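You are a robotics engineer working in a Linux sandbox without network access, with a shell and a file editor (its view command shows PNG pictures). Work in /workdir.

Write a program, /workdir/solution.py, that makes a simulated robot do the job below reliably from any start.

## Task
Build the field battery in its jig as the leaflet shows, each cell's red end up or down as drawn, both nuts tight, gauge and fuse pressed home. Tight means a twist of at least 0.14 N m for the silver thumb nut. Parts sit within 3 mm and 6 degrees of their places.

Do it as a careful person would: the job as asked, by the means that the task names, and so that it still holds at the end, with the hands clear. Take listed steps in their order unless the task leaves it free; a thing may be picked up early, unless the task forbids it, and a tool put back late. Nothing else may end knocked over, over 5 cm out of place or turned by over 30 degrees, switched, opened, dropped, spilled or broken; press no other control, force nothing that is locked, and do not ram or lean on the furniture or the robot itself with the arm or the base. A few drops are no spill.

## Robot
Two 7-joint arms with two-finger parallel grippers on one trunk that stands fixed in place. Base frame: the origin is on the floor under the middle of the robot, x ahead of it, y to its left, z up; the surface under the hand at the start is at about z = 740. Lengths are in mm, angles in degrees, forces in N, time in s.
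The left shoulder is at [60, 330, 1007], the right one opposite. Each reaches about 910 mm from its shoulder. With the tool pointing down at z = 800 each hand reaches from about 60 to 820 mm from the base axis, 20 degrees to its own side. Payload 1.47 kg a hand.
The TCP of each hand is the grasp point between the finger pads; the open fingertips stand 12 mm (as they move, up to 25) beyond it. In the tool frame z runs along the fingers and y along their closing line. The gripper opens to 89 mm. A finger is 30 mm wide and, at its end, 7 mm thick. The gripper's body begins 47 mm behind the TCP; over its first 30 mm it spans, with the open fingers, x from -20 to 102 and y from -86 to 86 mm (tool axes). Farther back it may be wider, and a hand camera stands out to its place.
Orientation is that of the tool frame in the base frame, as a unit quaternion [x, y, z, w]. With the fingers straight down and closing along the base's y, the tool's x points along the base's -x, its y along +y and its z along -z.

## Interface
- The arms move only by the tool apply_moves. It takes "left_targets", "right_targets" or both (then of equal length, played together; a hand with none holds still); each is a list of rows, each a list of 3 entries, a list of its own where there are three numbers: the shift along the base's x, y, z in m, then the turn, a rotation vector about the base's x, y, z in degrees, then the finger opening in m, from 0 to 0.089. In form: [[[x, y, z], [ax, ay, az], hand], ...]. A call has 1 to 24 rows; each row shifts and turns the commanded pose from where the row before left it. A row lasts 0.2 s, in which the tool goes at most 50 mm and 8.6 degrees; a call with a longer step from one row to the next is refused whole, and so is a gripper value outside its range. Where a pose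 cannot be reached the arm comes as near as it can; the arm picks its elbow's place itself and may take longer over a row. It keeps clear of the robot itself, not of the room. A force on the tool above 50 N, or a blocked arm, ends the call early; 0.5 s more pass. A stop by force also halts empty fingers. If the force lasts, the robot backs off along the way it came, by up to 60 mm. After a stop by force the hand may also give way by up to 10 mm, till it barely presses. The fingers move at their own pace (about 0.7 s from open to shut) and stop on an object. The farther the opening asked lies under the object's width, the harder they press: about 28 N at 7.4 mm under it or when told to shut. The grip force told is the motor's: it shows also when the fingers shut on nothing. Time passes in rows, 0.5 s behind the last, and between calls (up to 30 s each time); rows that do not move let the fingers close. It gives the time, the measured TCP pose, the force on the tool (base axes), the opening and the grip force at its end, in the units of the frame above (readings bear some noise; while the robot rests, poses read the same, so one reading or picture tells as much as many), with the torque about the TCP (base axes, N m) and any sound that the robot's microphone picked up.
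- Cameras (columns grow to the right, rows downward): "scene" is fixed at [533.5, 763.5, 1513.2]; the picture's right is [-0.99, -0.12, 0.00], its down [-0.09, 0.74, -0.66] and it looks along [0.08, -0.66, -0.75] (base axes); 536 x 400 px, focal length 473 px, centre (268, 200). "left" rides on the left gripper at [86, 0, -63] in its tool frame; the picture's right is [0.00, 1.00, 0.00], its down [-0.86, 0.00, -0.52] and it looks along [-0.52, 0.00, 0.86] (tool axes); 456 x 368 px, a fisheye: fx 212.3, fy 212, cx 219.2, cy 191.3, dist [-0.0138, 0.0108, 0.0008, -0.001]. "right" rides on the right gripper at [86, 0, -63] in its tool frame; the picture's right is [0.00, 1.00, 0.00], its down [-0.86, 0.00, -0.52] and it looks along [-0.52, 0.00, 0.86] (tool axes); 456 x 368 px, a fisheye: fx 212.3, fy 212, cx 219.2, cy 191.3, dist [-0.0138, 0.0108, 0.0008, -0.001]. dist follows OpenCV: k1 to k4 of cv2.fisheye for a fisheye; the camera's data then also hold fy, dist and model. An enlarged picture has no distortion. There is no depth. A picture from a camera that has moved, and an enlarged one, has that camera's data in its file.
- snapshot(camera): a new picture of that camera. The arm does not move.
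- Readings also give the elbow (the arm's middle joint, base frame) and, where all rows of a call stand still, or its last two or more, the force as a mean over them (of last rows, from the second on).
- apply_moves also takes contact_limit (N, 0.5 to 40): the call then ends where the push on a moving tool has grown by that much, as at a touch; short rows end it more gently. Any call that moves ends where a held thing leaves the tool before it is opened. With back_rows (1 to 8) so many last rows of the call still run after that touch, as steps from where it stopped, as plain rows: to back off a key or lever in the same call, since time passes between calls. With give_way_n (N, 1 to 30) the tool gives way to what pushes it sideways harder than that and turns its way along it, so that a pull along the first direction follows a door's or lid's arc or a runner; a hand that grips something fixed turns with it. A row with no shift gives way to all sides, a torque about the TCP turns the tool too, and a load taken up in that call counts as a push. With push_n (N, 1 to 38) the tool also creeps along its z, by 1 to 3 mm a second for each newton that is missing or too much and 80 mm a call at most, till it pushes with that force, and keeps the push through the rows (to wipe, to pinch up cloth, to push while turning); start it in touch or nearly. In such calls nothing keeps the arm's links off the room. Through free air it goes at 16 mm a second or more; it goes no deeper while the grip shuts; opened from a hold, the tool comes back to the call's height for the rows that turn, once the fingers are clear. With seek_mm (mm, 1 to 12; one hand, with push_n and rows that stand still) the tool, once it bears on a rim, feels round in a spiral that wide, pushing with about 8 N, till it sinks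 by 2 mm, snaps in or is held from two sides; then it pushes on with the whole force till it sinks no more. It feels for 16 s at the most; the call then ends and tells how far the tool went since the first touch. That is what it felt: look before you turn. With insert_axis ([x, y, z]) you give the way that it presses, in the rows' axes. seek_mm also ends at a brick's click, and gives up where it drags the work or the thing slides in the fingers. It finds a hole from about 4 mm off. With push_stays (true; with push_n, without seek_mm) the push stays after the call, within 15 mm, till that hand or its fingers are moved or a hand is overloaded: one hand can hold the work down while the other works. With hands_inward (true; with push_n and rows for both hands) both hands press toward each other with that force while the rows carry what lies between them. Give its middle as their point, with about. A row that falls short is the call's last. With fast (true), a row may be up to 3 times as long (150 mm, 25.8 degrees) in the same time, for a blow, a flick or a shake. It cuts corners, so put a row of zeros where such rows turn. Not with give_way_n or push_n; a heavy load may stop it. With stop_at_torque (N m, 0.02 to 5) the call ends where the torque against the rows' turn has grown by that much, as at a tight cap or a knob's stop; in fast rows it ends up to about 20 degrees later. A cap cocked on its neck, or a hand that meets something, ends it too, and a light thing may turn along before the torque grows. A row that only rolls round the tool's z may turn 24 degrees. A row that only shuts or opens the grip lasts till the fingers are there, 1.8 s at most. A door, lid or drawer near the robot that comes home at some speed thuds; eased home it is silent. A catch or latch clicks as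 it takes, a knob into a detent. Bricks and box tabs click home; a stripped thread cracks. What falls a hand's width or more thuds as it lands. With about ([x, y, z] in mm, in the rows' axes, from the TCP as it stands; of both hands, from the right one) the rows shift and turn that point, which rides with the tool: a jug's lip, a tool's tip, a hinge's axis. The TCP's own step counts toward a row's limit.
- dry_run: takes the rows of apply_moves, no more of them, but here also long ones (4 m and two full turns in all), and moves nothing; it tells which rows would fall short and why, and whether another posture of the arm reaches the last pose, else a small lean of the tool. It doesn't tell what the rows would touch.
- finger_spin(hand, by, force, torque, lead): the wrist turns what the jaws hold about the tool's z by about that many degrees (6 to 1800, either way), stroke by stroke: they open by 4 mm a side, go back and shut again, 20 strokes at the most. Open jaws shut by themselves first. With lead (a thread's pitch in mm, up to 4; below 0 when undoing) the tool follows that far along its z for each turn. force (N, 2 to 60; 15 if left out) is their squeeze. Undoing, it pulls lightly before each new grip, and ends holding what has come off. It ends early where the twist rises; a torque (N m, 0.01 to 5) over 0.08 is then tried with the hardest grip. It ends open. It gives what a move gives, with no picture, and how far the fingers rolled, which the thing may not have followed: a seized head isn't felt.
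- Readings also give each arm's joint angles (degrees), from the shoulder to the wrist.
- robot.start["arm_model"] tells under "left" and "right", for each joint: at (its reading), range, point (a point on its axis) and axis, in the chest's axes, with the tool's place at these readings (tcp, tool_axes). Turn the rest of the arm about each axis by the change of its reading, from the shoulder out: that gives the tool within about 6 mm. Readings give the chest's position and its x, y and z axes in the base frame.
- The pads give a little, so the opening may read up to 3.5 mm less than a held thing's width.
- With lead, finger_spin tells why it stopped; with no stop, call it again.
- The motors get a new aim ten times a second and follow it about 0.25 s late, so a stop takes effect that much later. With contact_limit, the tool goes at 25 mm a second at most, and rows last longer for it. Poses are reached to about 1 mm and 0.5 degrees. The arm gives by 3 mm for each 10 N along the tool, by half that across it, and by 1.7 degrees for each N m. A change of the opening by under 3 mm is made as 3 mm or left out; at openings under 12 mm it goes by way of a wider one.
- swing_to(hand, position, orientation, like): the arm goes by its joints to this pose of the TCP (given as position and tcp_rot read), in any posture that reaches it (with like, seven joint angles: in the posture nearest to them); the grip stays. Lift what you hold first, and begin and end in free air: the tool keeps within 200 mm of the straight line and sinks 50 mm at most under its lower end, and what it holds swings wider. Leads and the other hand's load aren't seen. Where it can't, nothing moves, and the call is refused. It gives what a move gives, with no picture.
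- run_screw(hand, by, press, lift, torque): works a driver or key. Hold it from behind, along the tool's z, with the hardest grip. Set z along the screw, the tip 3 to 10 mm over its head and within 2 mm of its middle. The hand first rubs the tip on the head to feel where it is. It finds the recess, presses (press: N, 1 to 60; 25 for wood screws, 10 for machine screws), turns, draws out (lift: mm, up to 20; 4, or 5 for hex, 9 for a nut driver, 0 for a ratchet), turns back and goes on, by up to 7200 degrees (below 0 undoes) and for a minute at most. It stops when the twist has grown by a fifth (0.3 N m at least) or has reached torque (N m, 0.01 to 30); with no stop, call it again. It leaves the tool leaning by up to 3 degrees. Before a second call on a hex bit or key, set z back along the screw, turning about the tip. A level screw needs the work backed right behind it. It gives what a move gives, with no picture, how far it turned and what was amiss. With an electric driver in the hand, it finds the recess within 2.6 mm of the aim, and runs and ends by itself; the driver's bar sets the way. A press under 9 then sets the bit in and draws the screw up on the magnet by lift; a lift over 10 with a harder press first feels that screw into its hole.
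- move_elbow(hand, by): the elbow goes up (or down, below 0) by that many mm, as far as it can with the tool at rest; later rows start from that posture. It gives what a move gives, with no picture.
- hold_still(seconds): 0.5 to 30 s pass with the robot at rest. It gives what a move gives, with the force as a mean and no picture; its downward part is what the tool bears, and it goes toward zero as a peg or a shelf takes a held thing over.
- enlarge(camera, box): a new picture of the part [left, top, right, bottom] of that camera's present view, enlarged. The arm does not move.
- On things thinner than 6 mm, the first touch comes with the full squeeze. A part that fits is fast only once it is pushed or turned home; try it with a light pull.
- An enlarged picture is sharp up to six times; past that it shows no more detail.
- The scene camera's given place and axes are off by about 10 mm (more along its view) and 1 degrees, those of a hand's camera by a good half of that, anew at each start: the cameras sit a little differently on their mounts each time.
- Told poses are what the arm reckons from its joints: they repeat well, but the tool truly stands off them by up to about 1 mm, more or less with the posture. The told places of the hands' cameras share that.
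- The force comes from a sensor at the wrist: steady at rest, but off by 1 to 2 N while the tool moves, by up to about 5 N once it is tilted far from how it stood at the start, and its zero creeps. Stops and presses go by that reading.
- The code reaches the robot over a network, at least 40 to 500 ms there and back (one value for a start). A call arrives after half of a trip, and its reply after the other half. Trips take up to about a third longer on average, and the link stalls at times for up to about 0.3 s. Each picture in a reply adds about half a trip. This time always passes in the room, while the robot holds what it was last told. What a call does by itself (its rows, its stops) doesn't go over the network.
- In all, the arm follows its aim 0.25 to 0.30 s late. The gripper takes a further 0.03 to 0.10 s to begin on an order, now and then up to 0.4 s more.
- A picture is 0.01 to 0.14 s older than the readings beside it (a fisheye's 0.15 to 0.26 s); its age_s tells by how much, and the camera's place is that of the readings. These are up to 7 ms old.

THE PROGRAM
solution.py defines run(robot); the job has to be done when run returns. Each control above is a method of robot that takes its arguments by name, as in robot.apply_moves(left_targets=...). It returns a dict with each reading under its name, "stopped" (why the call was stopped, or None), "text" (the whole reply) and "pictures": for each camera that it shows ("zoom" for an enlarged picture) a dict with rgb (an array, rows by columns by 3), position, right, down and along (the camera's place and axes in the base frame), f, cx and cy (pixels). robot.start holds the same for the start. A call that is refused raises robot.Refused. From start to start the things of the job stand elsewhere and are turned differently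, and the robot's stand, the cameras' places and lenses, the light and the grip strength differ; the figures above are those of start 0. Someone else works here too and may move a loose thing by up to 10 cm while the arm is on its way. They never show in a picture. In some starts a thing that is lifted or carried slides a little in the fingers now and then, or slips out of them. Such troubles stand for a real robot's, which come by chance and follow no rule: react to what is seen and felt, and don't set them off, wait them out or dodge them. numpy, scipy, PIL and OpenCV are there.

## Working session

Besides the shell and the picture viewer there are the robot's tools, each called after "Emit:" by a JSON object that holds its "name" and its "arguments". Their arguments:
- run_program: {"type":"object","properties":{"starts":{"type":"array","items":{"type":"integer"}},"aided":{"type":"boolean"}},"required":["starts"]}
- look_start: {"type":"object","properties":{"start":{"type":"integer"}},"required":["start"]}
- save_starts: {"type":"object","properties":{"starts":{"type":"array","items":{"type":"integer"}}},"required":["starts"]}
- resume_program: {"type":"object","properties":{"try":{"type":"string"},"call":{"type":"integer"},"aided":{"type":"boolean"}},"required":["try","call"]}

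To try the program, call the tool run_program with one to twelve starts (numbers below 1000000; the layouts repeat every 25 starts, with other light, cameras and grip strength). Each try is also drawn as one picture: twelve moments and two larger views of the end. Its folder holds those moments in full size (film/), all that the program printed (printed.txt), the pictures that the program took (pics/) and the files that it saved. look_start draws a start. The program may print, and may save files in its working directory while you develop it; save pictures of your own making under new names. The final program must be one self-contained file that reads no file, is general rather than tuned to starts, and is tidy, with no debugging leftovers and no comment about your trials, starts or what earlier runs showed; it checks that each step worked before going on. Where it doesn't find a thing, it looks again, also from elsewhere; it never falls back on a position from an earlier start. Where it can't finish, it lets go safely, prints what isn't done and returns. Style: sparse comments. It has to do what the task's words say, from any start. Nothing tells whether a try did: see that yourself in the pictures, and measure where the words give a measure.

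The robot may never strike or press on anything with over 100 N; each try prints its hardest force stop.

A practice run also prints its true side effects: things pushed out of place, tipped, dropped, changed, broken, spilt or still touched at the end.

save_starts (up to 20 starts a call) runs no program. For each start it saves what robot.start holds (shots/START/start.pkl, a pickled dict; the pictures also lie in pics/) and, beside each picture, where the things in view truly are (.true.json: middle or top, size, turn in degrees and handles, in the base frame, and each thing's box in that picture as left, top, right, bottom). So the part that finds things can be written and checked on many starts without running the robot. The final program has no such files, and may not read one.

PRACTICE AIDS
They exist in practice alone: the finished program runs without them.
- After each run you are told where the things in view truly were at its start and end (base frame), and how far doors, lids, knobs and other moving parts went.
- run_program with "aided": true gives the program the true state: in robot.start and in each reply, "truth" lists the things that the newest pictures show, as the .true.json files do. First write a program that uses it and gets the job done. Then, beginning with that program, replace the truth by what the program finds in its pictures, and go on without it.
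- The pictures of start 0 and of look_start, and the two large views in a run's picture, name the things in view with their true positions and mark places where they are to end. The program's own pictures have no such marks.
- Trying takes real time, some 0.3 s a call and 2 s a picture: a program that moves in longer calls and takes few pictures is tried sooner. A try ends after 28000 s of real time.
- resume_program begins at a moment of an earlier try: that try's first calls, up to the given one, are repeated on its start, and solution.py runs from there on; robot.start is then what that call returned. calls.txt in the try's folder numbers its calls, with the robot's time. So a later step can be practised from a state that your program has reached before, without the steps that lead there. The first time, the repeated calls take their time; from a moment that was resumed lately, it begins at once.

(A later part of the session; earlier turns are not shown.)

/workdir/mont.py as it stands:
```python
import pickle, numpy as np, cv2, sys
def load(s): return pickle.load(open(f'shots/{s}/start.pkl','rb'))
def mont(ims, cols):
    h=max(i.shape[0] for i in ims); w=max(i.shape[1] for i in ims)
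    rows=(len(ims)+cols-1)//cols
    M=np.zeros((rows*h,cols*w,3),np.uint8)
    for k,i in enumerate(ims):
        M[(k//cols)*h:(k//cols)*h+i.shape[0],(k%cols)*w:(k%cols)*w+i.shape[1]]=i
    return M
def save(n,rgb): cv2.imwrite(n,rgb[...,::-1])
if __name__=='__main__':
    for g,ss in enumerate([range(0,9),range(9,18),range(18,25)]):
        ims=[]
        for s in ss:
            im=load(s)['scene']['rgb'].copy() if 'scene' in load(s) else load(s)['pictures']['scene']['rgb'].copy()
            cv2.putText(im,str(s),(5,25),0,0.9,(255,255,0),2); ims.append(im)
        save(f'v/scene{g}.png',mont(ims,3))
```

View /workdir/v/scene0.png

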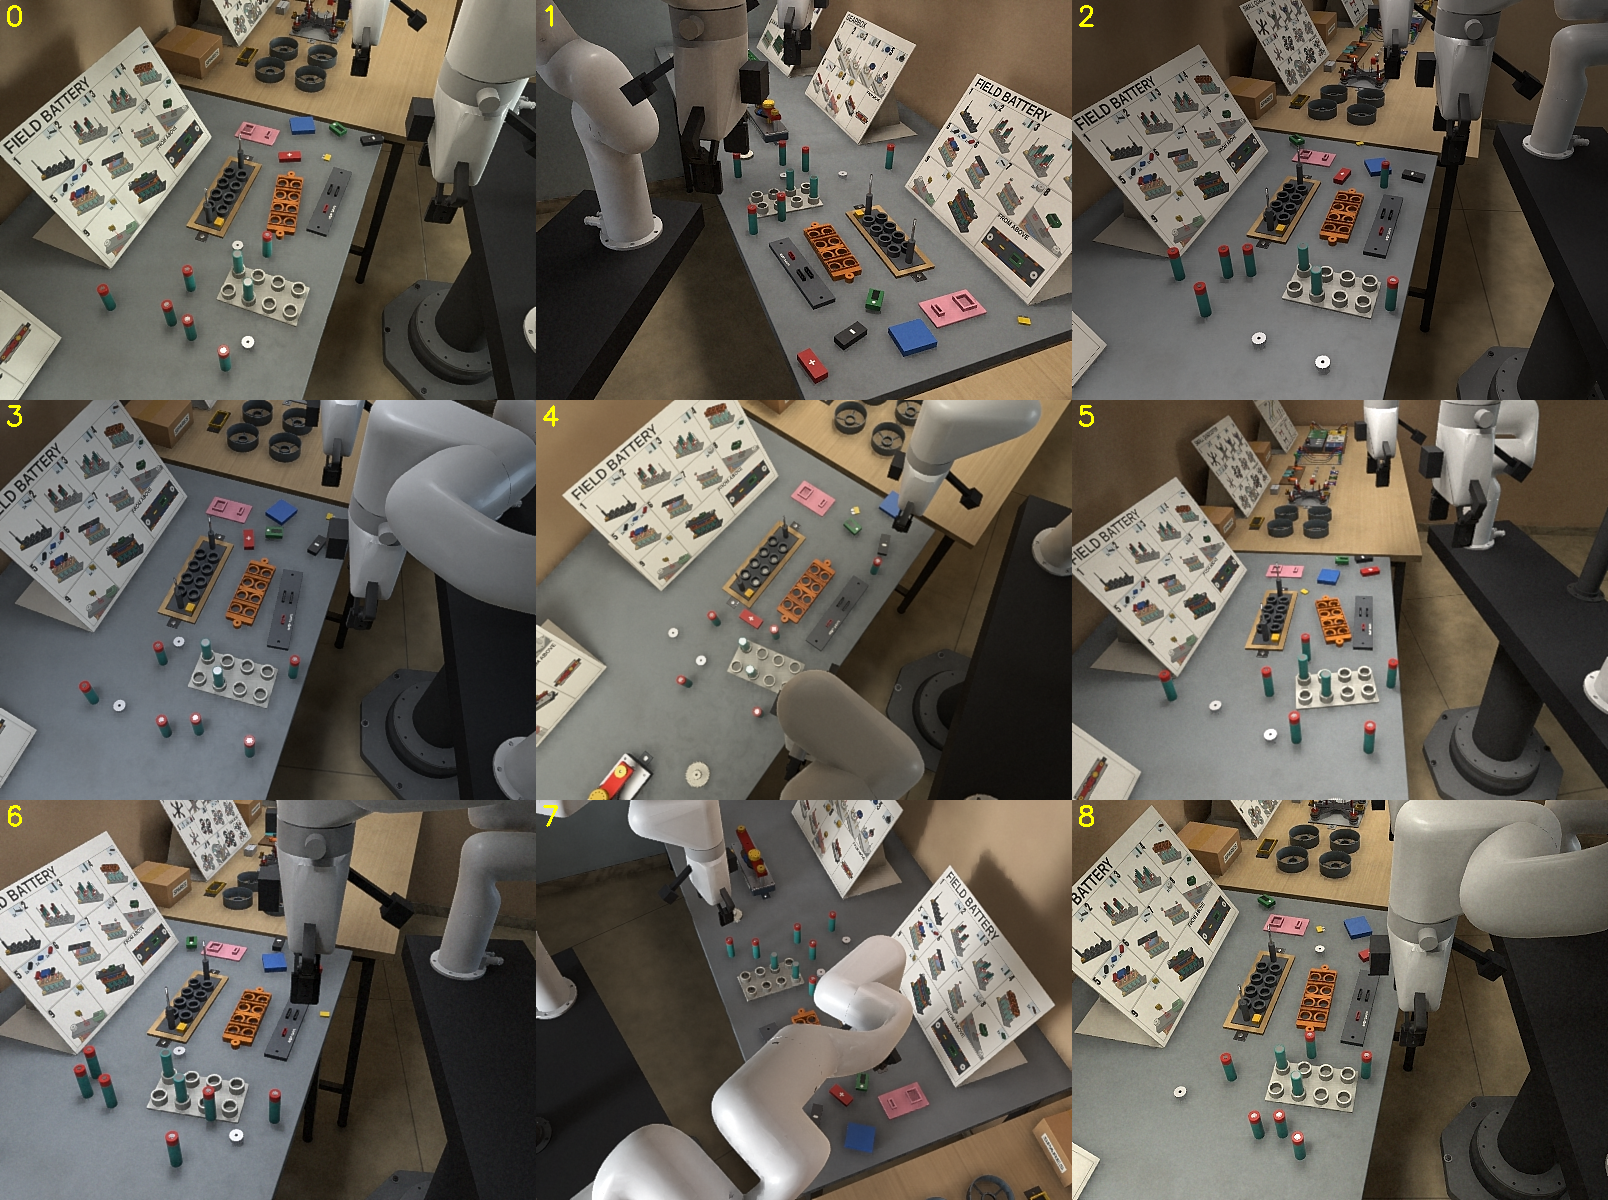

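View /workdir/v/scene1.png

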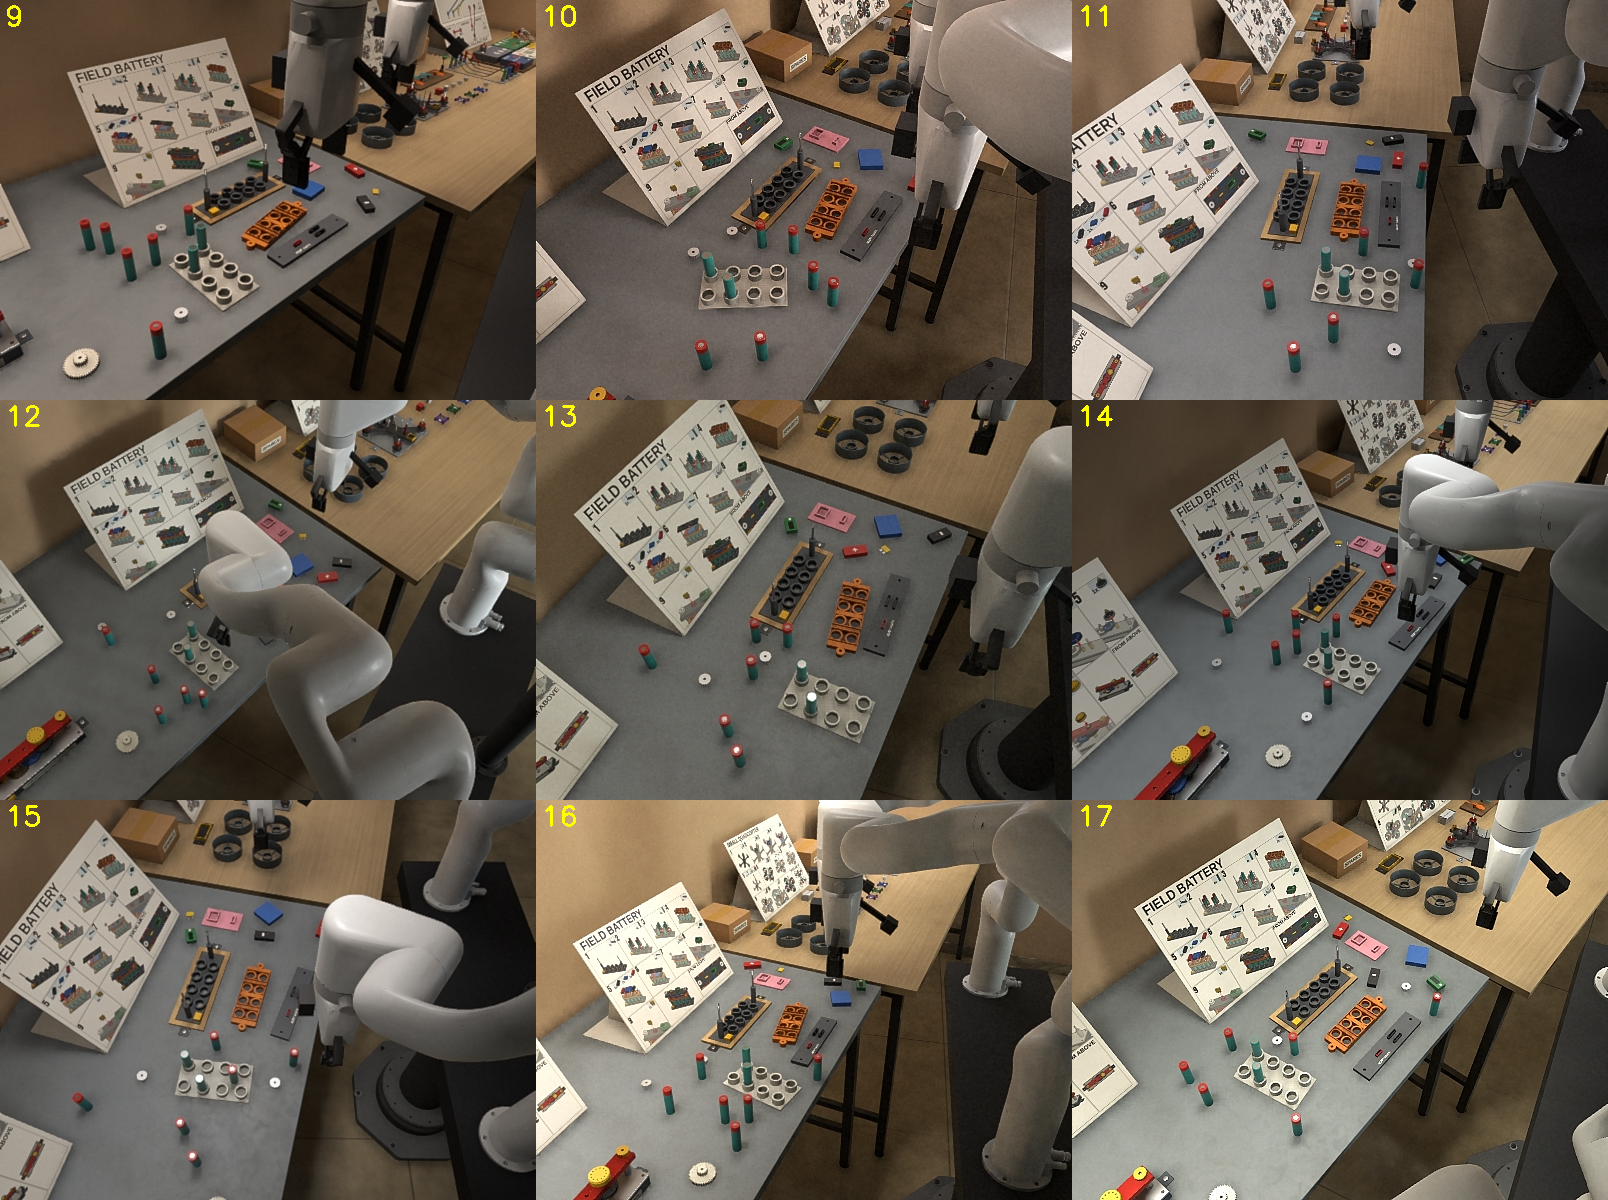

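View /workdir/v/scene2.png

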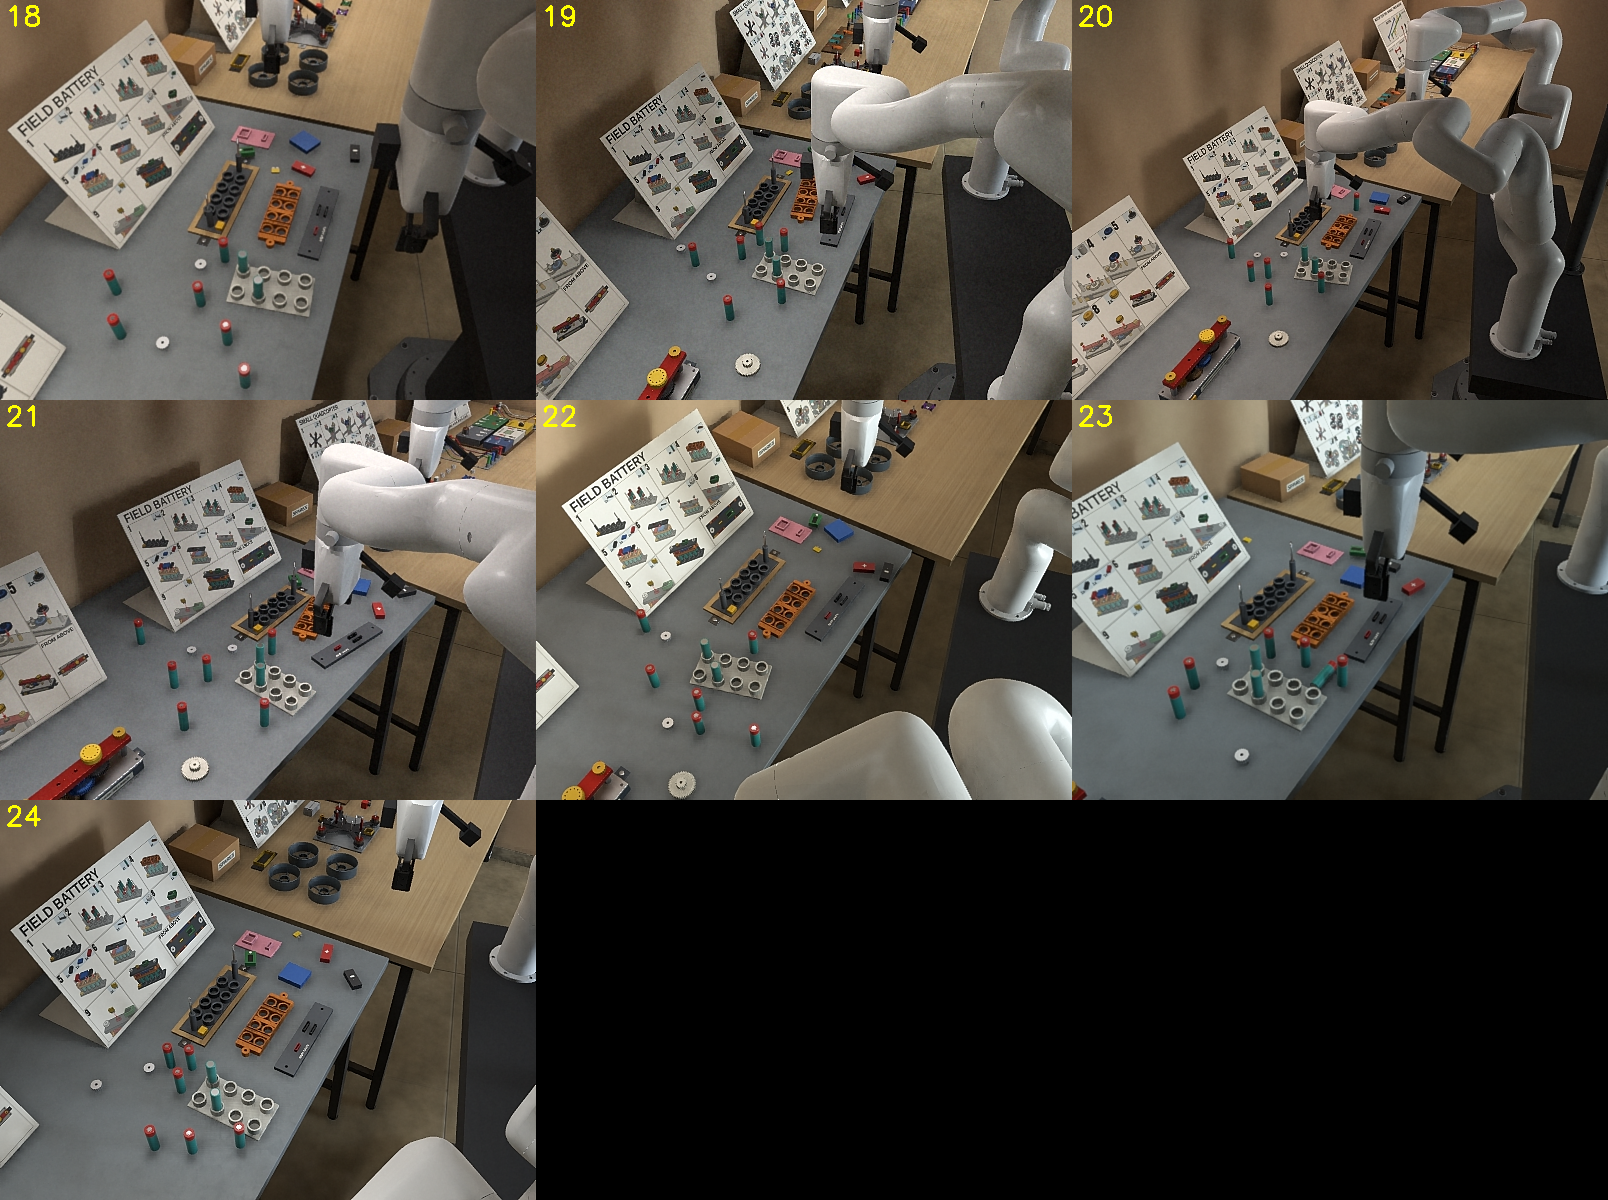

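```bash
cd /workdir; cat > tab.py <<'E'
import json,collections
allt={}
for s in range(25):
    T={}
    for c in ['scene','left','right']:
        for t in json.load(open(f'shots/{s}/pics/000_{c}.true.json'))['things']:
            T[(t['name'],tuple(t['centre']))]=t
    allt[s]=T
    print(s,' | '.join(f"{k[0].replace('lithium ','').replace(' contact block','').replace('silver thumb ','').replace('pack ','').replace('orange ','')} {int(k[1][0])},{int(k[1][1])},{int(k[1][2])} y{int(t['yaw'])}"+(f" t{t['tilt']}" if t['tilt'] else '') for k,t in sorted(T.items())))
print({k[0]:t['size'] for T in allt.values() for k,t in T.items()})
E
python3 tab.py
cat > solution.py <<'E'
import numpy as np
def run(robot):
    print(robot.start.get('truth'))
    for box in ([0,20,215,280],[0,100,110,200],[60,60,150,150],[110,30,200,120],[40,160,130,250],[100,130,190,220],[140,90,220,180],[70,200,150,270],[180,130,280,250],[260,160,360,250],[220,105,300,165],[290,105,390,170]):
        r=robot.enlarge(camera='scene',box=box)
        p=r['pictures']['zoom']
        print({k:(v if k!='rgb' else v.shape) for k,v in p.items()}, r['t'] if 't' in r else None)
    print(r['text'])
E
```

```text
0 black 386,-144,747 y109 | blue 560,-175,747 y-167 | cell 597,223,772 y-92 | cell 616,334,778 y-103 t180 | cell 635,460,772 y95 | cell 644,279,778 y-103 t180 | cell 704,415,772 y4 | cell 728,320,772 y-81 | cell 745,393,772 y82 | cell 864,378,772 y31 | frame 573,91,749 y88 | fuse 494,-72,743 y-104 t90 | lid 478,65,749 y-104 | red 580,-56,747 y-78 | nut 604,417,746 y-116 | nut 657,218,746 y39
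1 black 545,137,747 y-39 | blue 642,154,747 y-149 | cell 205,600,772 y-61 | cell 299,684,772 y122 | cell 310,382,772 y-52 | cell 354,537,778 y-59 t180 | cell 357,440,772 y-122 | cell 364,664,772 y-73 | cell 413,516,778 y-59 t180 | cell 571,721,772 y107 | frame 480,347,749 y-58 | fuse 826,235,743 y-2 t90 | lid 432,278,749 y-52 | red 496,67,747 y43 | nut 321,611,746 y81 | nut 461,649,746 y180
2 black 425,-156,747 y-112 | blue 509,-193,747 y-74 | cell 492,244,772 y-31 | cell 495,-119,772 y158 | cell 616,234,778 y-103 t180 | cell 644,179,778 y-103 t180 | cell 741,180,772 y-153 | cell 781,187,772 y53 | cell 796,276,772 y-5 | cell 866,198,772 y121 | frame 584,4,749 y-101 | fuse 554,-312,743 y27 t90 | lid 497,26,749 y-103 | red 593,-146,747 y159 | nut 595,364,746 y21 | nut 696,328,746 y170
3 black 451,-142,747 y-27 | blue 542,-237,747 y55 | cell 482,188,772 y83 | cell 546,346,772 y-102 | cell 618,229,778 y-100 t180 | cell 641,318,772 y-140 | cell 649,175,778 y-100 t180 | cell 697,328,772 y-17 | cell 736,188,772 y-173 | cell 845,282,772 y-129 | frame 585,6,749 y-103 | fuse 423,-240,743 y78 t90 | lid 509,37,749 y-95 | red 610,-140,747 y9 | nut 712,147,746 y-160 | nut 792,291,746 y25
4 black 457,-178,747 y10 | blue 472,-293,747 y75 | cell 456,-105,772 y24 | cell 517,284,772 y113 | cell 566,306,772 y35 | cell 606,134,772 y-96 | cell 616,234,778 y-90 t180 | cell 656,186,778 y-90 t180 | cell 740,310,772 y-146 | cell 746,159,772 y44 | frame 585,7,749 y-103 | fuse 557,-242,743 y-55 t90 | lid 497,26,749 y-103 | red 675,121,747 y80 | nut 736,253,746 y87 | nut 824,222,746 y-3
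5 black 436,-262,747 y-84 | blue 552,-177,747 y68 | cell 485,231,772 y-49 | cell 559,365,772 y-160 | cell 615,248,778 y-93 t180 | cell 642,130,772 y33 | cell 653,199,778 y-93 t180 | cell 678,327,772 y154 | cell 721,215,772 y-127 | cell 905,195,772 y-48 | frame 570,12,749 y-87 | fuse 622,-123,743 y128 t90 | lid 497,26,749 y-103 | red 434,-187,747 y99 | nut 721,317,746 y-49 | nut 820,237,746 y-17
6 black 489,-375,747 y171 | blue 494,-288,747 y-79 | cell 460,159,772 y-73 | cell 562,168,778 y14 | cell 599,250,772 y-145 | cell 613,146,778 y-96 t180 | cell 648,94,778 y-96 t180 | cell 732,152,772 y-79 | cell 780,136,772 y14 | cell 781,92,772 y46 | frame 531,-89,749 y-100 | fuse 376,-117,743 y178 t90 | lid 447,-74,749 y-103 | red 409,-269,747 y106 | nut 516,202,746 y64 | nut 646,28,746 y-50
7 black 433,-305,747 y134 | blue 485,-397,747 y-46 | cell 508,199,772 y170 | cell 562,158,772 y-65 | cell 575,88,778 y-102 t180 | cell 604,32,778 y-102 t180 | cell 617,-25,772 y24 | cell 681,140,772 y-24 | cell 683,70,772 y-12 | cell 783,124,772 y65 | frame 539,-145,749 y-103 | fuse 366,-246,743 y87 t90 | lid 453,-143,749 y-98 | red 509,-296,747 y-167 | nut 669,12,746 y-145 | nut 789,64,746 y-128
8 black 411,-252,747 y160 | blue 499,-267,747 y107 | cell 494,140,772 y-6 | cell 594,95,772 y123 | cell 605,291,772 y113 | cell 613,185,778 y-99 t180 | cell 636,254,772 y88 | cell 645,131,778 y-99 t180 | cell 675,256,772 y-80 | cell 738,144,772 y143 | frame 587,-43,749 y-98 | fuse 587,-267,743 y105 t90 | lid 497,-24,749 y-103 | red 472,-176,747 y-62 | nut 587,-189,746 y80 | nut 822,180,746 y-23
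9 black 453,-151,747 y47 | blue 586,-132,747 y-96 | cell 550,391,772 y-98 | cell 616,234,778 y-103 t180 | cell 644,179,778 y-103 t180 | cell 701,245,772 y39 | cell 709,140,772 y104 | cell 709,299,772 y-137 | cell 797,270,772 y-88 | cell 836,284,772 y102 | frame 578,24,749 y-92 | fuse 453,-220,743 y114 t90 | lid 497,26,749 y-103 | red 534,-273,747 y65 | nut 574,318,746 y-87 | nut 761,169,746 y-72
10 black 440,-253,747 y-81 | blue 547,-189,747 y-69 | cell 515,207,772 y-156 | cell 558,186,772 y-73 | cell 590,343,772 y-53 | cell 621,119,772 y-176 | cell 668,387,772 y-13 | cell 683,127,772 y-130 | cell 683,263,778 y-68 t180 | cell 738,233,778 y-68 t180 | frame 583,-10,749 y-93 | fuse 619,-148,743 y-70 t90 | lid 492,3,749 y-102 | red 432,-147,747 y-10 | nut 750,121,746 y-78 | nut 796,195,746 y-112
11 black 449,-340,747 y-80 | blue 524,-241,747 y-13 | cell 415,-163,772 y64 | cell 482,115,772 y44 | cell 569,30,772 y-93 | cell 616,134,778 y-103 t180 | cell 640,215,772 y152 | cell 644,79,778 y-103 t180 | cell 704,263,772 y78 | cell 746,141,772 y161 | frame 585,-94,749 y-103 | fuse 507,-339,743 y140 t90 | lid 498,-77,749 y-100 | red 451,-255,747 y-14 | nut 478,72,746 y-101 | nut 544,248,746 y21
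12 black 399,-317,747 y-67 | blue 494,-250,747 y-115 | cell 488,208,772 y172 | cell 527,221,772 y135 | cell 547,288,772 y-177 | cell 563,-243,772 y91 | cell 580,133,778 y-102 t180 | cell 609,78,778 y-102 t180 | cell 620,217,772 y83 | cell 776,190,772 y-142 | frame 537,-96,749 y-103 | fuse 535,-346,743 y33 t90 | lid 430,-93,749 y-113 | red 411,-252,747 y-51 | nut 694,54,746 y-168 | nut 820,170,746 y177
13 black 419,-233,747 y131 | blue 537,-233,747 y-68 | cell 608,247,778 y-101 t180 | cell 638,192,778 y-101 t180 | cell 683,122,772 y180 | cell 703,360,772 y55 | cell 728,202,772 y101 | cell 737,316,772 y163 | cell 745,126,772 y34 | cell 919,227,772 y-98 | frame 579,32,749 y-91 | fuse 535,-163,743 y-39 t90 | lid 504,4,749 y-98 | red 598,-139,747 y-66 | nut 716,163,746 y176 | nut 810,235,746 y-124
14 black 460,-143,747 y169 | blue 473,-249,747 y155 | cell 588,311,772 y-134 | cell 616,234,778 y-103 t180 | cell 637,123,772 y68 | cell 644,179,778 y-103 t180 | cell 704,202,772 y-157 | cell 731,143,772 y175 | cell 734,248,772 y114 | cell 883,194,772 y-26 | frame 586,-10,749 y-98 | fuse 755,-221,743 y15 t90 | lid 465,19,749 y-107 | red 588,-152,747 y37 | nut 613,368,746 y156 | nut 857,300,746 y123
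15 black 557,-174,747 y-96 | blue 548,-251,747 y135 | cell 489,174,772 y64 | cell 615,216,778 y30 | cell 658,138,772 y50 | cell 678,237,778 y-96 t180 | cell 679,382,772 y27 | cell 708,322,772 y55 | cell 713,185,778 y-96 t180 | cell 913,276,772 y111 | frame 585,7,749 y-103 | fuse 757,-247,743 y6 t90 | lid 487,21,749 y-109 | red 407,-199,747 y-19 | nut 529,222,746 y66 | nut 811,209,746 y132
16 black 493,-259,747 y97 | blue 459,-173,747 y104 | cell 469,160,772 y169 | cell 586,315,772 y55 | cell 589,392,772 y98 | cell 612,226,778 y-112 t180 | cell 631,166,778 y-112 t180 | cell 633,327,772 y-165 | cell 725,206,772 y-68 | cell 754,323,772 y-86 | frame 570,-30,749 y-91 | fuse 660,-305,743 y-101 t90 | lid 497,26,749 y-103 | red 746,-308,747 y-68 | nut 740,156,746 y66 | nut 835,259,746 y165
17 black 606,-86,747 y-168 | blue 537,-202,747 y104 | cell 439,-54,772 y84 | cell 576,343,772 y-12 | cell 674,183,772 y-173 | cell 700,283,778 y-94 t180 | cell 736,232,778 y-94 t180 | cell 770,368,772 y41 | cell 801,235,772 y172 | cell 836,344,772 y-67 | frame 585,56,749 y-103 | fuse 760,-255,743 y-108 t90 | lid 497,76,749 y-103 | red 751,-198,747 y1 | nut 524,-94,746 y-34 | nut 720,179,746 y-177
18 black 365,-343,747 y179 | blue 488,-373,747 y139 | cell 557,74,778 y-96 t180 | cell 562,229,772 y64 | cell 592,22,778 y-96 t180 | cell 602,160,772 y-141 | cell 633,-10,772 y-82 | cell 663,91,772 y-167 | cell 791,167,772 y-97 | cell 826,82,772 y-44 | frame 532,-137,749 y-100 | fuse 554,-272,743 y-175 t90 | lid 447,-124,749 y-103 | red 488,-276,747 y-117 | nut 678,12,746 y-40 | nut 712,178,746 y-61
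19 black 723,-502,747 y-102 | blue 448,-389,747 y-129 | cell 545,146,772 y68 | cell 566,-12,772 y-145 | cell 566,84,778 y-103 t180 | cell 594,29,778 y-103 t180 | cell 629,-25,772 y24 | cell 646,206,772 y-53 | cell 662,28,772 y86 | cell 767,64,772 y94 | frame 537,-204,749 y-93 | fuse 608,-316,743 y-123 t90 | lid 447,-136,749 y-98 | red 384,-309,747 y121 | nut 715,106,746 y-100 | nut 814,26,746 y73
20 black 412,-228,747 y152 | blue 494,-214,747 y-4 | cell 560,-136,772 y70 | cell 574,272,772 y5 | cell 605,222,778 y-86 t180 | cell 648,177,778 y-86 t180 | cell 697,350,772 y-24 | cell 734,251,772 y96 | cell 775,275,772 y94 | cell 867,194,772 y161 | frame 585,2,749 y-100 | fuse 699,-267,747 y-22 t89 | lid 498,14,749 y-96 | red 474,-143,747 y-94 | nut 717,158,746 y-155 | nut 793,179,746 y-25
21 black 429,-246,747 y-44 | blue 547,-216,747 y-84 | cell 568,314,772 y-154 | cell 616,234,778 y-103 t180 | cell 644,179,778 y-103 t180 | cell 645,117,772 y-11 | cell 704,391,772 y142 | cell 731,255,772 y-150 | cell 785,303,772 y-86 | cell 933,218,772 y164 | frame 604,-43,749 y93 | fuse 666,-308,743 y57 t90 | lid 496,18,749 y-114 | red 469,-136,747 y28 | nut 727,152,746 y96 | nut 808,199,746 y-1
22 black 347,-317,747 y0 | blue 498,-418,747 y146 | cell 486,195,772 y168 | cell 569,-2,772 y-116 | cell 598,207,772 y4 | cell 609,96,778 y-85 t180 | cell 619,161,772 y13 | cell 653,52,778 y-85 t180 | cell 731,142,772 y-35 | cell 818,23,772 y11 | frame 538,-133,749 y-103 | fuse 531,-342,743 y163 t90 | lid 433,-173,749 y-105 | red 403,-314,747 y104 | nut 662,217,746 y68 | nut 764,31,746 y-50
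23 black 499,-228,747 y75 | blue 558,-160,747 y-98 | cell 492,151,772 y5 | cell 527,149,749 y167 t90 | cell 571,126,772 y97 | cell 616,234,778 y-103 t180 | cell 642,125,772 y113 | cell 644,179,778 y-103 t180 | cell 730,303,772 y114 | cell 740,238,772 y-95 | frame 579,-1,749 y-101 | fuse 865,-229,743 y-13 t90 | lid 474,-10,749 y-99 | red 427,-164,747 y-31 | nut 592,349,746 y-112 | nut 716,178,746 y179
24 black 426,-171,747 y-146 | blue 558,-148,747 y164 | cell 554,286,772 y144 | cell 616,234,778 y-103 t180 | cell 634,320,772 y43 | cell 644,179,778 y-103 t180 | cell 699,151,772 y171 | cell 700,207,772 y162 | cell 702,332,772 y-11 | cell 742,158,772 y1 | frame 585,7,749 y-103 | fuse 583,-291,743 y60 t90 | lid 495,21,749 y-103 | red 501,-240,747 y1 | nut 778,182,746 y2 | nut 861,246,746 y73
{'lithium cell': [18.0, 18.0, 65.0], 'orange frame': [189.0, 58.0, 18.0], 'red contact block': [23.0, 52.0, 14.0], 'blue contact block': [59.0, 52.0, 14.0], 'black contact block': [23.0, 52.0, 14.0], 'pack lid': [196.0, 44.0, 18.0], 'silver thumb nut': [22.0, 21.0, 12.0], 'pack fuse': [19.0, 6.0, 20.0]}
```

Emit:
{"name": "run_program", "arguments": {"starts": [0], "aided": true}}

```text
start 0: the program ran to its end; ended at 2 s after 12 calls; force stops 0; side effects: none; picture: runs/004_start0/film.png
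truly, at the start (base frame, mm): lithium cell middle [728.0, 320.0, 772.0], turned -81.0 degrees; lithium cell middle [597.0, 223.0, 772.0], turned -92.0 degrees; lithium cell middle [616.0, 334.0, 778.0], turned -103.0 degrees; lithium cell middle [635.0, 460.0, 772.0], turned 95.0 degrees; lithium cell middle [745.0, 393.0, 772.0], turned 82.0 degrees; lithium cell middle [704.0, 415.0, 772.0], turned 4.0 degrees; lithium cell middle [864.0, 378.0, 772.0], turned 31.0 degrees; lithium cell middle [644.0, 279.0, 778.0], turned -103.0 degrees; orange frame middle [573.0, 91.0, 749.0], turned 88.0 degrees; red contact block middle [580.0, -56.0, 747.0], turned -78.0 degrees; blue contact block middle [560.0, -175.0, 747.0], turned -167.0 degrees; black contact block middle [386.0, -144.0, 747.0], turned 109.0 degrees; pack lid middle [478.0, 65.0, 749.0], turned -104.0 degrees; silver thumb nut middle [657.0, 218.0, 746.0], turned 39.0 degrees; silver thumb nut middle [604.0, 417.0, 746.0], turned -116.0 degrees; pack fuse middle [494.0, -72.0, 743.0], turned -104.0 degrees
truly, at the end (base frame, mm): lithium cell middle [728.0, 320.0, 772.0], turned -81.0 degrees; lithium cell middle [597.0, 223.0, 772.0], turned -92.0 degrees; lithium cell middle [616.0, 334.0, 778.0], turned -103.0 degrees; lithium cell middle [635.0, 460.0, 772.0], turned 95.0 degrees; lithium cell middle [745.0, 393.0, 772.0], turned 82.0 degrees; lithium cell middle [704.0, 415.0, 772.0], turned 4.0 degrees; lithium cell middle [864.0, 378.0, 772.0], turned 31.0 degrees; lithium cell middle [644.0, 279.0, 778.0], turned -103.0 degrees; orange frame middle [573.0, 91.0, 749.0], turned 88.0 degrees; red contact block middle [580.0, -56.0, 747.0], turned -78.0 degrees; blue contact block middle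 [560.0, -175.0, 747.0], turned -167.0 degrees; black contact block middle [386.0, -144.0, 747.0], turned 109.0 degrees; pack lid middle [478.0, 65.0, 749.0], turned -104.0 degrees; silver thumb nut middle [657.0, 218.0, 746.0], turned 39.0 degrees; silver thumb nut middle [604.0, 417.0, 746.0], turned -116.0 degrees; pack fuse middle [494.0, -72.0, 743.0], turned -104.0 degrees
ong': array([ 0.0783, -0.6586, -0.7485]), 'f': 2102.8, 'cx': 992.4, 'cy': 622.2, 'age_s': 0.046, 'rgb': (400, 536, 3)} None
{'position': array([ 533.5,  763.5, 1513.2]), 'right': array([-0.993, -0.118,  0.   ]), 'down': array([-0.0883,  0.7432, -0.6632]), 'along': array([ 0.0783, -0.6586, -0.7485]), 'f': 2102.8, 'cx': 770.2, 'cy': 755.6, 'age_s': 0.026, 'rgb': (400, 536, 3)} None
{'position': array([ 533.5,  763.5, 1513.2]), 'right': array([-0.993, -0.118,  0.   ]), 'down': array([-0.0883,  0.7432, -0.6632]), 'along': array([ 0.0783, -0.6586, -0.7485]), 'f': 2102.8, 'cx': 1081.3, 'cy': 177.8, 'age_s': 0.018, 'rgb': (400, 536, 3)} None
{'position': array([ 533.5,  763.5, 1513.2]), 'right': array([-0.993, -0.118,  0.   ]), 'down': array([-0.0883,  0.7432, -0.6632]), 'along': array([ 0.0783, -0.6586, -0.7485]), 'f': 2102.8, 'cx': 814.7, 'cy': 311.1, 'age_s': 0.021, 'rgb': (400, 536, 3)} None
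{'position': array([ 533.5,  763.5, 1513.2]), 'right': array([-0.993, -0.118,  0.   ]), 'down': array([-0.0883,  0.7432, -0.6632]), 'along': array([ 0.0783, -0.6586, -0.7485]), 'f': 2102.8, 'cx': 659.1, 'cy': 488.9, 'age_s': 0.034, 'rgb': (400, 536, 3)} None
{'position': array([ 533.5,  763.5, 1513.2]), 'right': array([-0.993, -0.118,  0.   ]), 'down': array([-0.0883,  0.7432, -0.6632]), 'along': array([ 0.0783, -0.6586, -0.7485]), 'f': 2703.6, 'cx': 1170.9, 'cy': 0.0, 'age_s': 0.037, 'rgb': (400, 536, 3)} None
{'position': array([ 533.5,  763.5, 1513.2]), 'right': array([-0.993, -0.118,  0.   ]), 'down': array([-0.0883,  0.7432, -0.6632]), 'along': array([ 0.0783, -0.6586, -0.7485]), 'f': 1577.1, 'cx': 394.7, 'cy': 233.3, 'age_s': 0.04, 'rgb': (400, 536, 3)} None
{'position': array([ 533.5,  763.5, 1513.2]), 'right': array([-0.993, -0.118,  0.   ]), 'down': array([-0.0883,  0.7432, -0.6632]), 'along': array([ 0.0783, -0.6586, -0.7485]), 'f': 2102.8, 'cx': 81.3, 'cy': 177.8, 'age_s': 0.019, 'rgb': (400, 536, 3)} None
{'position': array([ 533.5,  763.5, 1513.2]), 'right': array([-0.993, -0.118,  0.   ]), 'down': array([-0.0883,  0.7432, -0.6632]), 'along': array([ 0.0783, -0.6586, -0.7485]), 'f': 3154.2, 'cx': 321.3, 'cy': 633.3, 'age_s': 0.032, 'rgb': (400, 536, 3)} None
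{'position': array([ 533.5,  763.5, 1513.2]), 'right': array([-0.993, -0.118,  0.   ]), 'down': array([-0.0883,  0.7432, -0.6632]), 'along': array([ 0.0783, -0.6586, -0.7485]), 'f': 2536.0, 'cx': -117.9, 'cy': 535.0, 'age_s': 0.034, 'rgb': (400, 536, 3)} None
5.36 times; it has an f, cx and cy of its own
```

```bash
cd /workdir; ls -R runs/004_start0 | head -60; head -c 1500 runs/004_start0/printed.txt; cat runs/004_start0/calls.txt; python3 - <<'E'
from mont import *
import glob
fs=sorted(glob.glob('runs/004_start0/pics/*zoom*.png'))
ims=[cv2.imread(f)[...,::-1] for f in fs]
save('v/z.png',mont(ims,3))
E
```

```text
runs/004_start0:
calls.txt
film
film.png
pics
printed.txt
solution.py

runs/004_start0/film:
00_0s.png
01_0s.png
02_0s.png
03_0s.png
04_0s.png
05_0s.png
06_2s.png
07_2s.png
08_2s.png
09_2s.png
10_2s.png
11_2s.png

runs/004_start0/pics:
000_left.json
000_left.png
000_right.json
000_right.png
000_scene.json
000_scene.png
001_zoom.json
001_zoom.png
002_zoom.json
002_zoom.png
003_zoom.json
003_zoom.png
004_zoom.json
004_zoom.png
005_zoom.json
005_zoom.png
006_zoom.json
006_zoom.png
007_zoom.json
007_zoom.png
008_zoom.json
008_zoom.png
009_zoom.json
009_zoom.png
010_zoom.json
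010_zoom.png
011_zoom.json
011_zoom.png
012_zoom.json
012_zoom.png
[{'name': 'lithium cell', 'centre': [728.0, 320.0, 772.0], 'size': [18.0, 18.0, 65.0], 'yaw': -81.0, 'tilt': 0, 'foot_top_z': [740.0, 805.0]}, {'name': 'lithium cell', 'centre': [597.0, 223.0, 772.0], 'size': [18.0, 18.0, 65.0], 'yaw': -92.0, 'tilt': 0, 'foot_top_z': [740.0, 805.0]}, {'name': 'lithium cell', 'centre': [616.0, 334.0, 778.0], 'size': [18.0, 18.0, 65.0], 'yaw': -103.0, 'tilt': 180, 'foot_top_z': [746.0, 811.0]}, {'name': 'lithium cell', 'centre': [635.0, 460.0, 772.0], 'size': [18.0, 18.0, 65.0], 'yaw': 95.0, 'tilt': 0, 'foot_top_z': [740.0, 805.0]}, {'name': 'lithium cell', 'centre': [745.0, 393.0, 772.0], 'size': [18.0, 18.0, 65.0], 'yaw': 82.0, 'tilt': 0, 'foot_top_z': [740.0, 805.0]}, {'name': 'lithium cell', 'centre': [704.0, 415.0, 772.0], 'size': [18.0, 18.0, 65.0], 'yaw': 4.0, 'tilt': 0, 'foot_top_z': [740.0, 805.0]}, {'name': 'lithium cell', 'centre': [864.0, 378.0, 772.0], 'size': [18.0, 18.0, 65.0], 'yaw': 31.0, 'tilt': 0, 'foot_top_z': [740.0, 805.0]}, {'name': 'lithium cell', 'centre': [644.0, 279.0, 778.0], 'size': [18.0, 18.0, 65.0], 'yaw': -103.0, 'tilt': 180, 'foot_top_z': [746.0, 811.0]}, {'name': 'orange frame', 'centre': [573.0, 91.0, 749.0], 'size': [189.0, 58.0, 18.0], 'yaw': 88.0, 'tilt': 0, 'foot_top_z': [740.0, 758.0]}, {'name': 'red contact block', 'centre': [580.0, -56.0, 747.0], 'size': [23.0, 52.0, 14.0], 'yaw': -78.0, 'tilt': 0, 'foot_top_z': [740.0, 754.0]}, {'name': 'blue contact block', 'centre': [560.0, -175.0, 747.0], 'size': [1 0.1 s enlarge
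2 0.3 s enlarge
3 0.4 s enlarge
4 0.6 s enlarge
5 0.8 s enlarge
6 0.9 s enlarge
7 1.1 s enlarge
8 1.3 s enlarge
9 1.5 s enlarge
10 1.6 s enlarge
11 1.8 s enlarge
12 2.0 s enlarge
```

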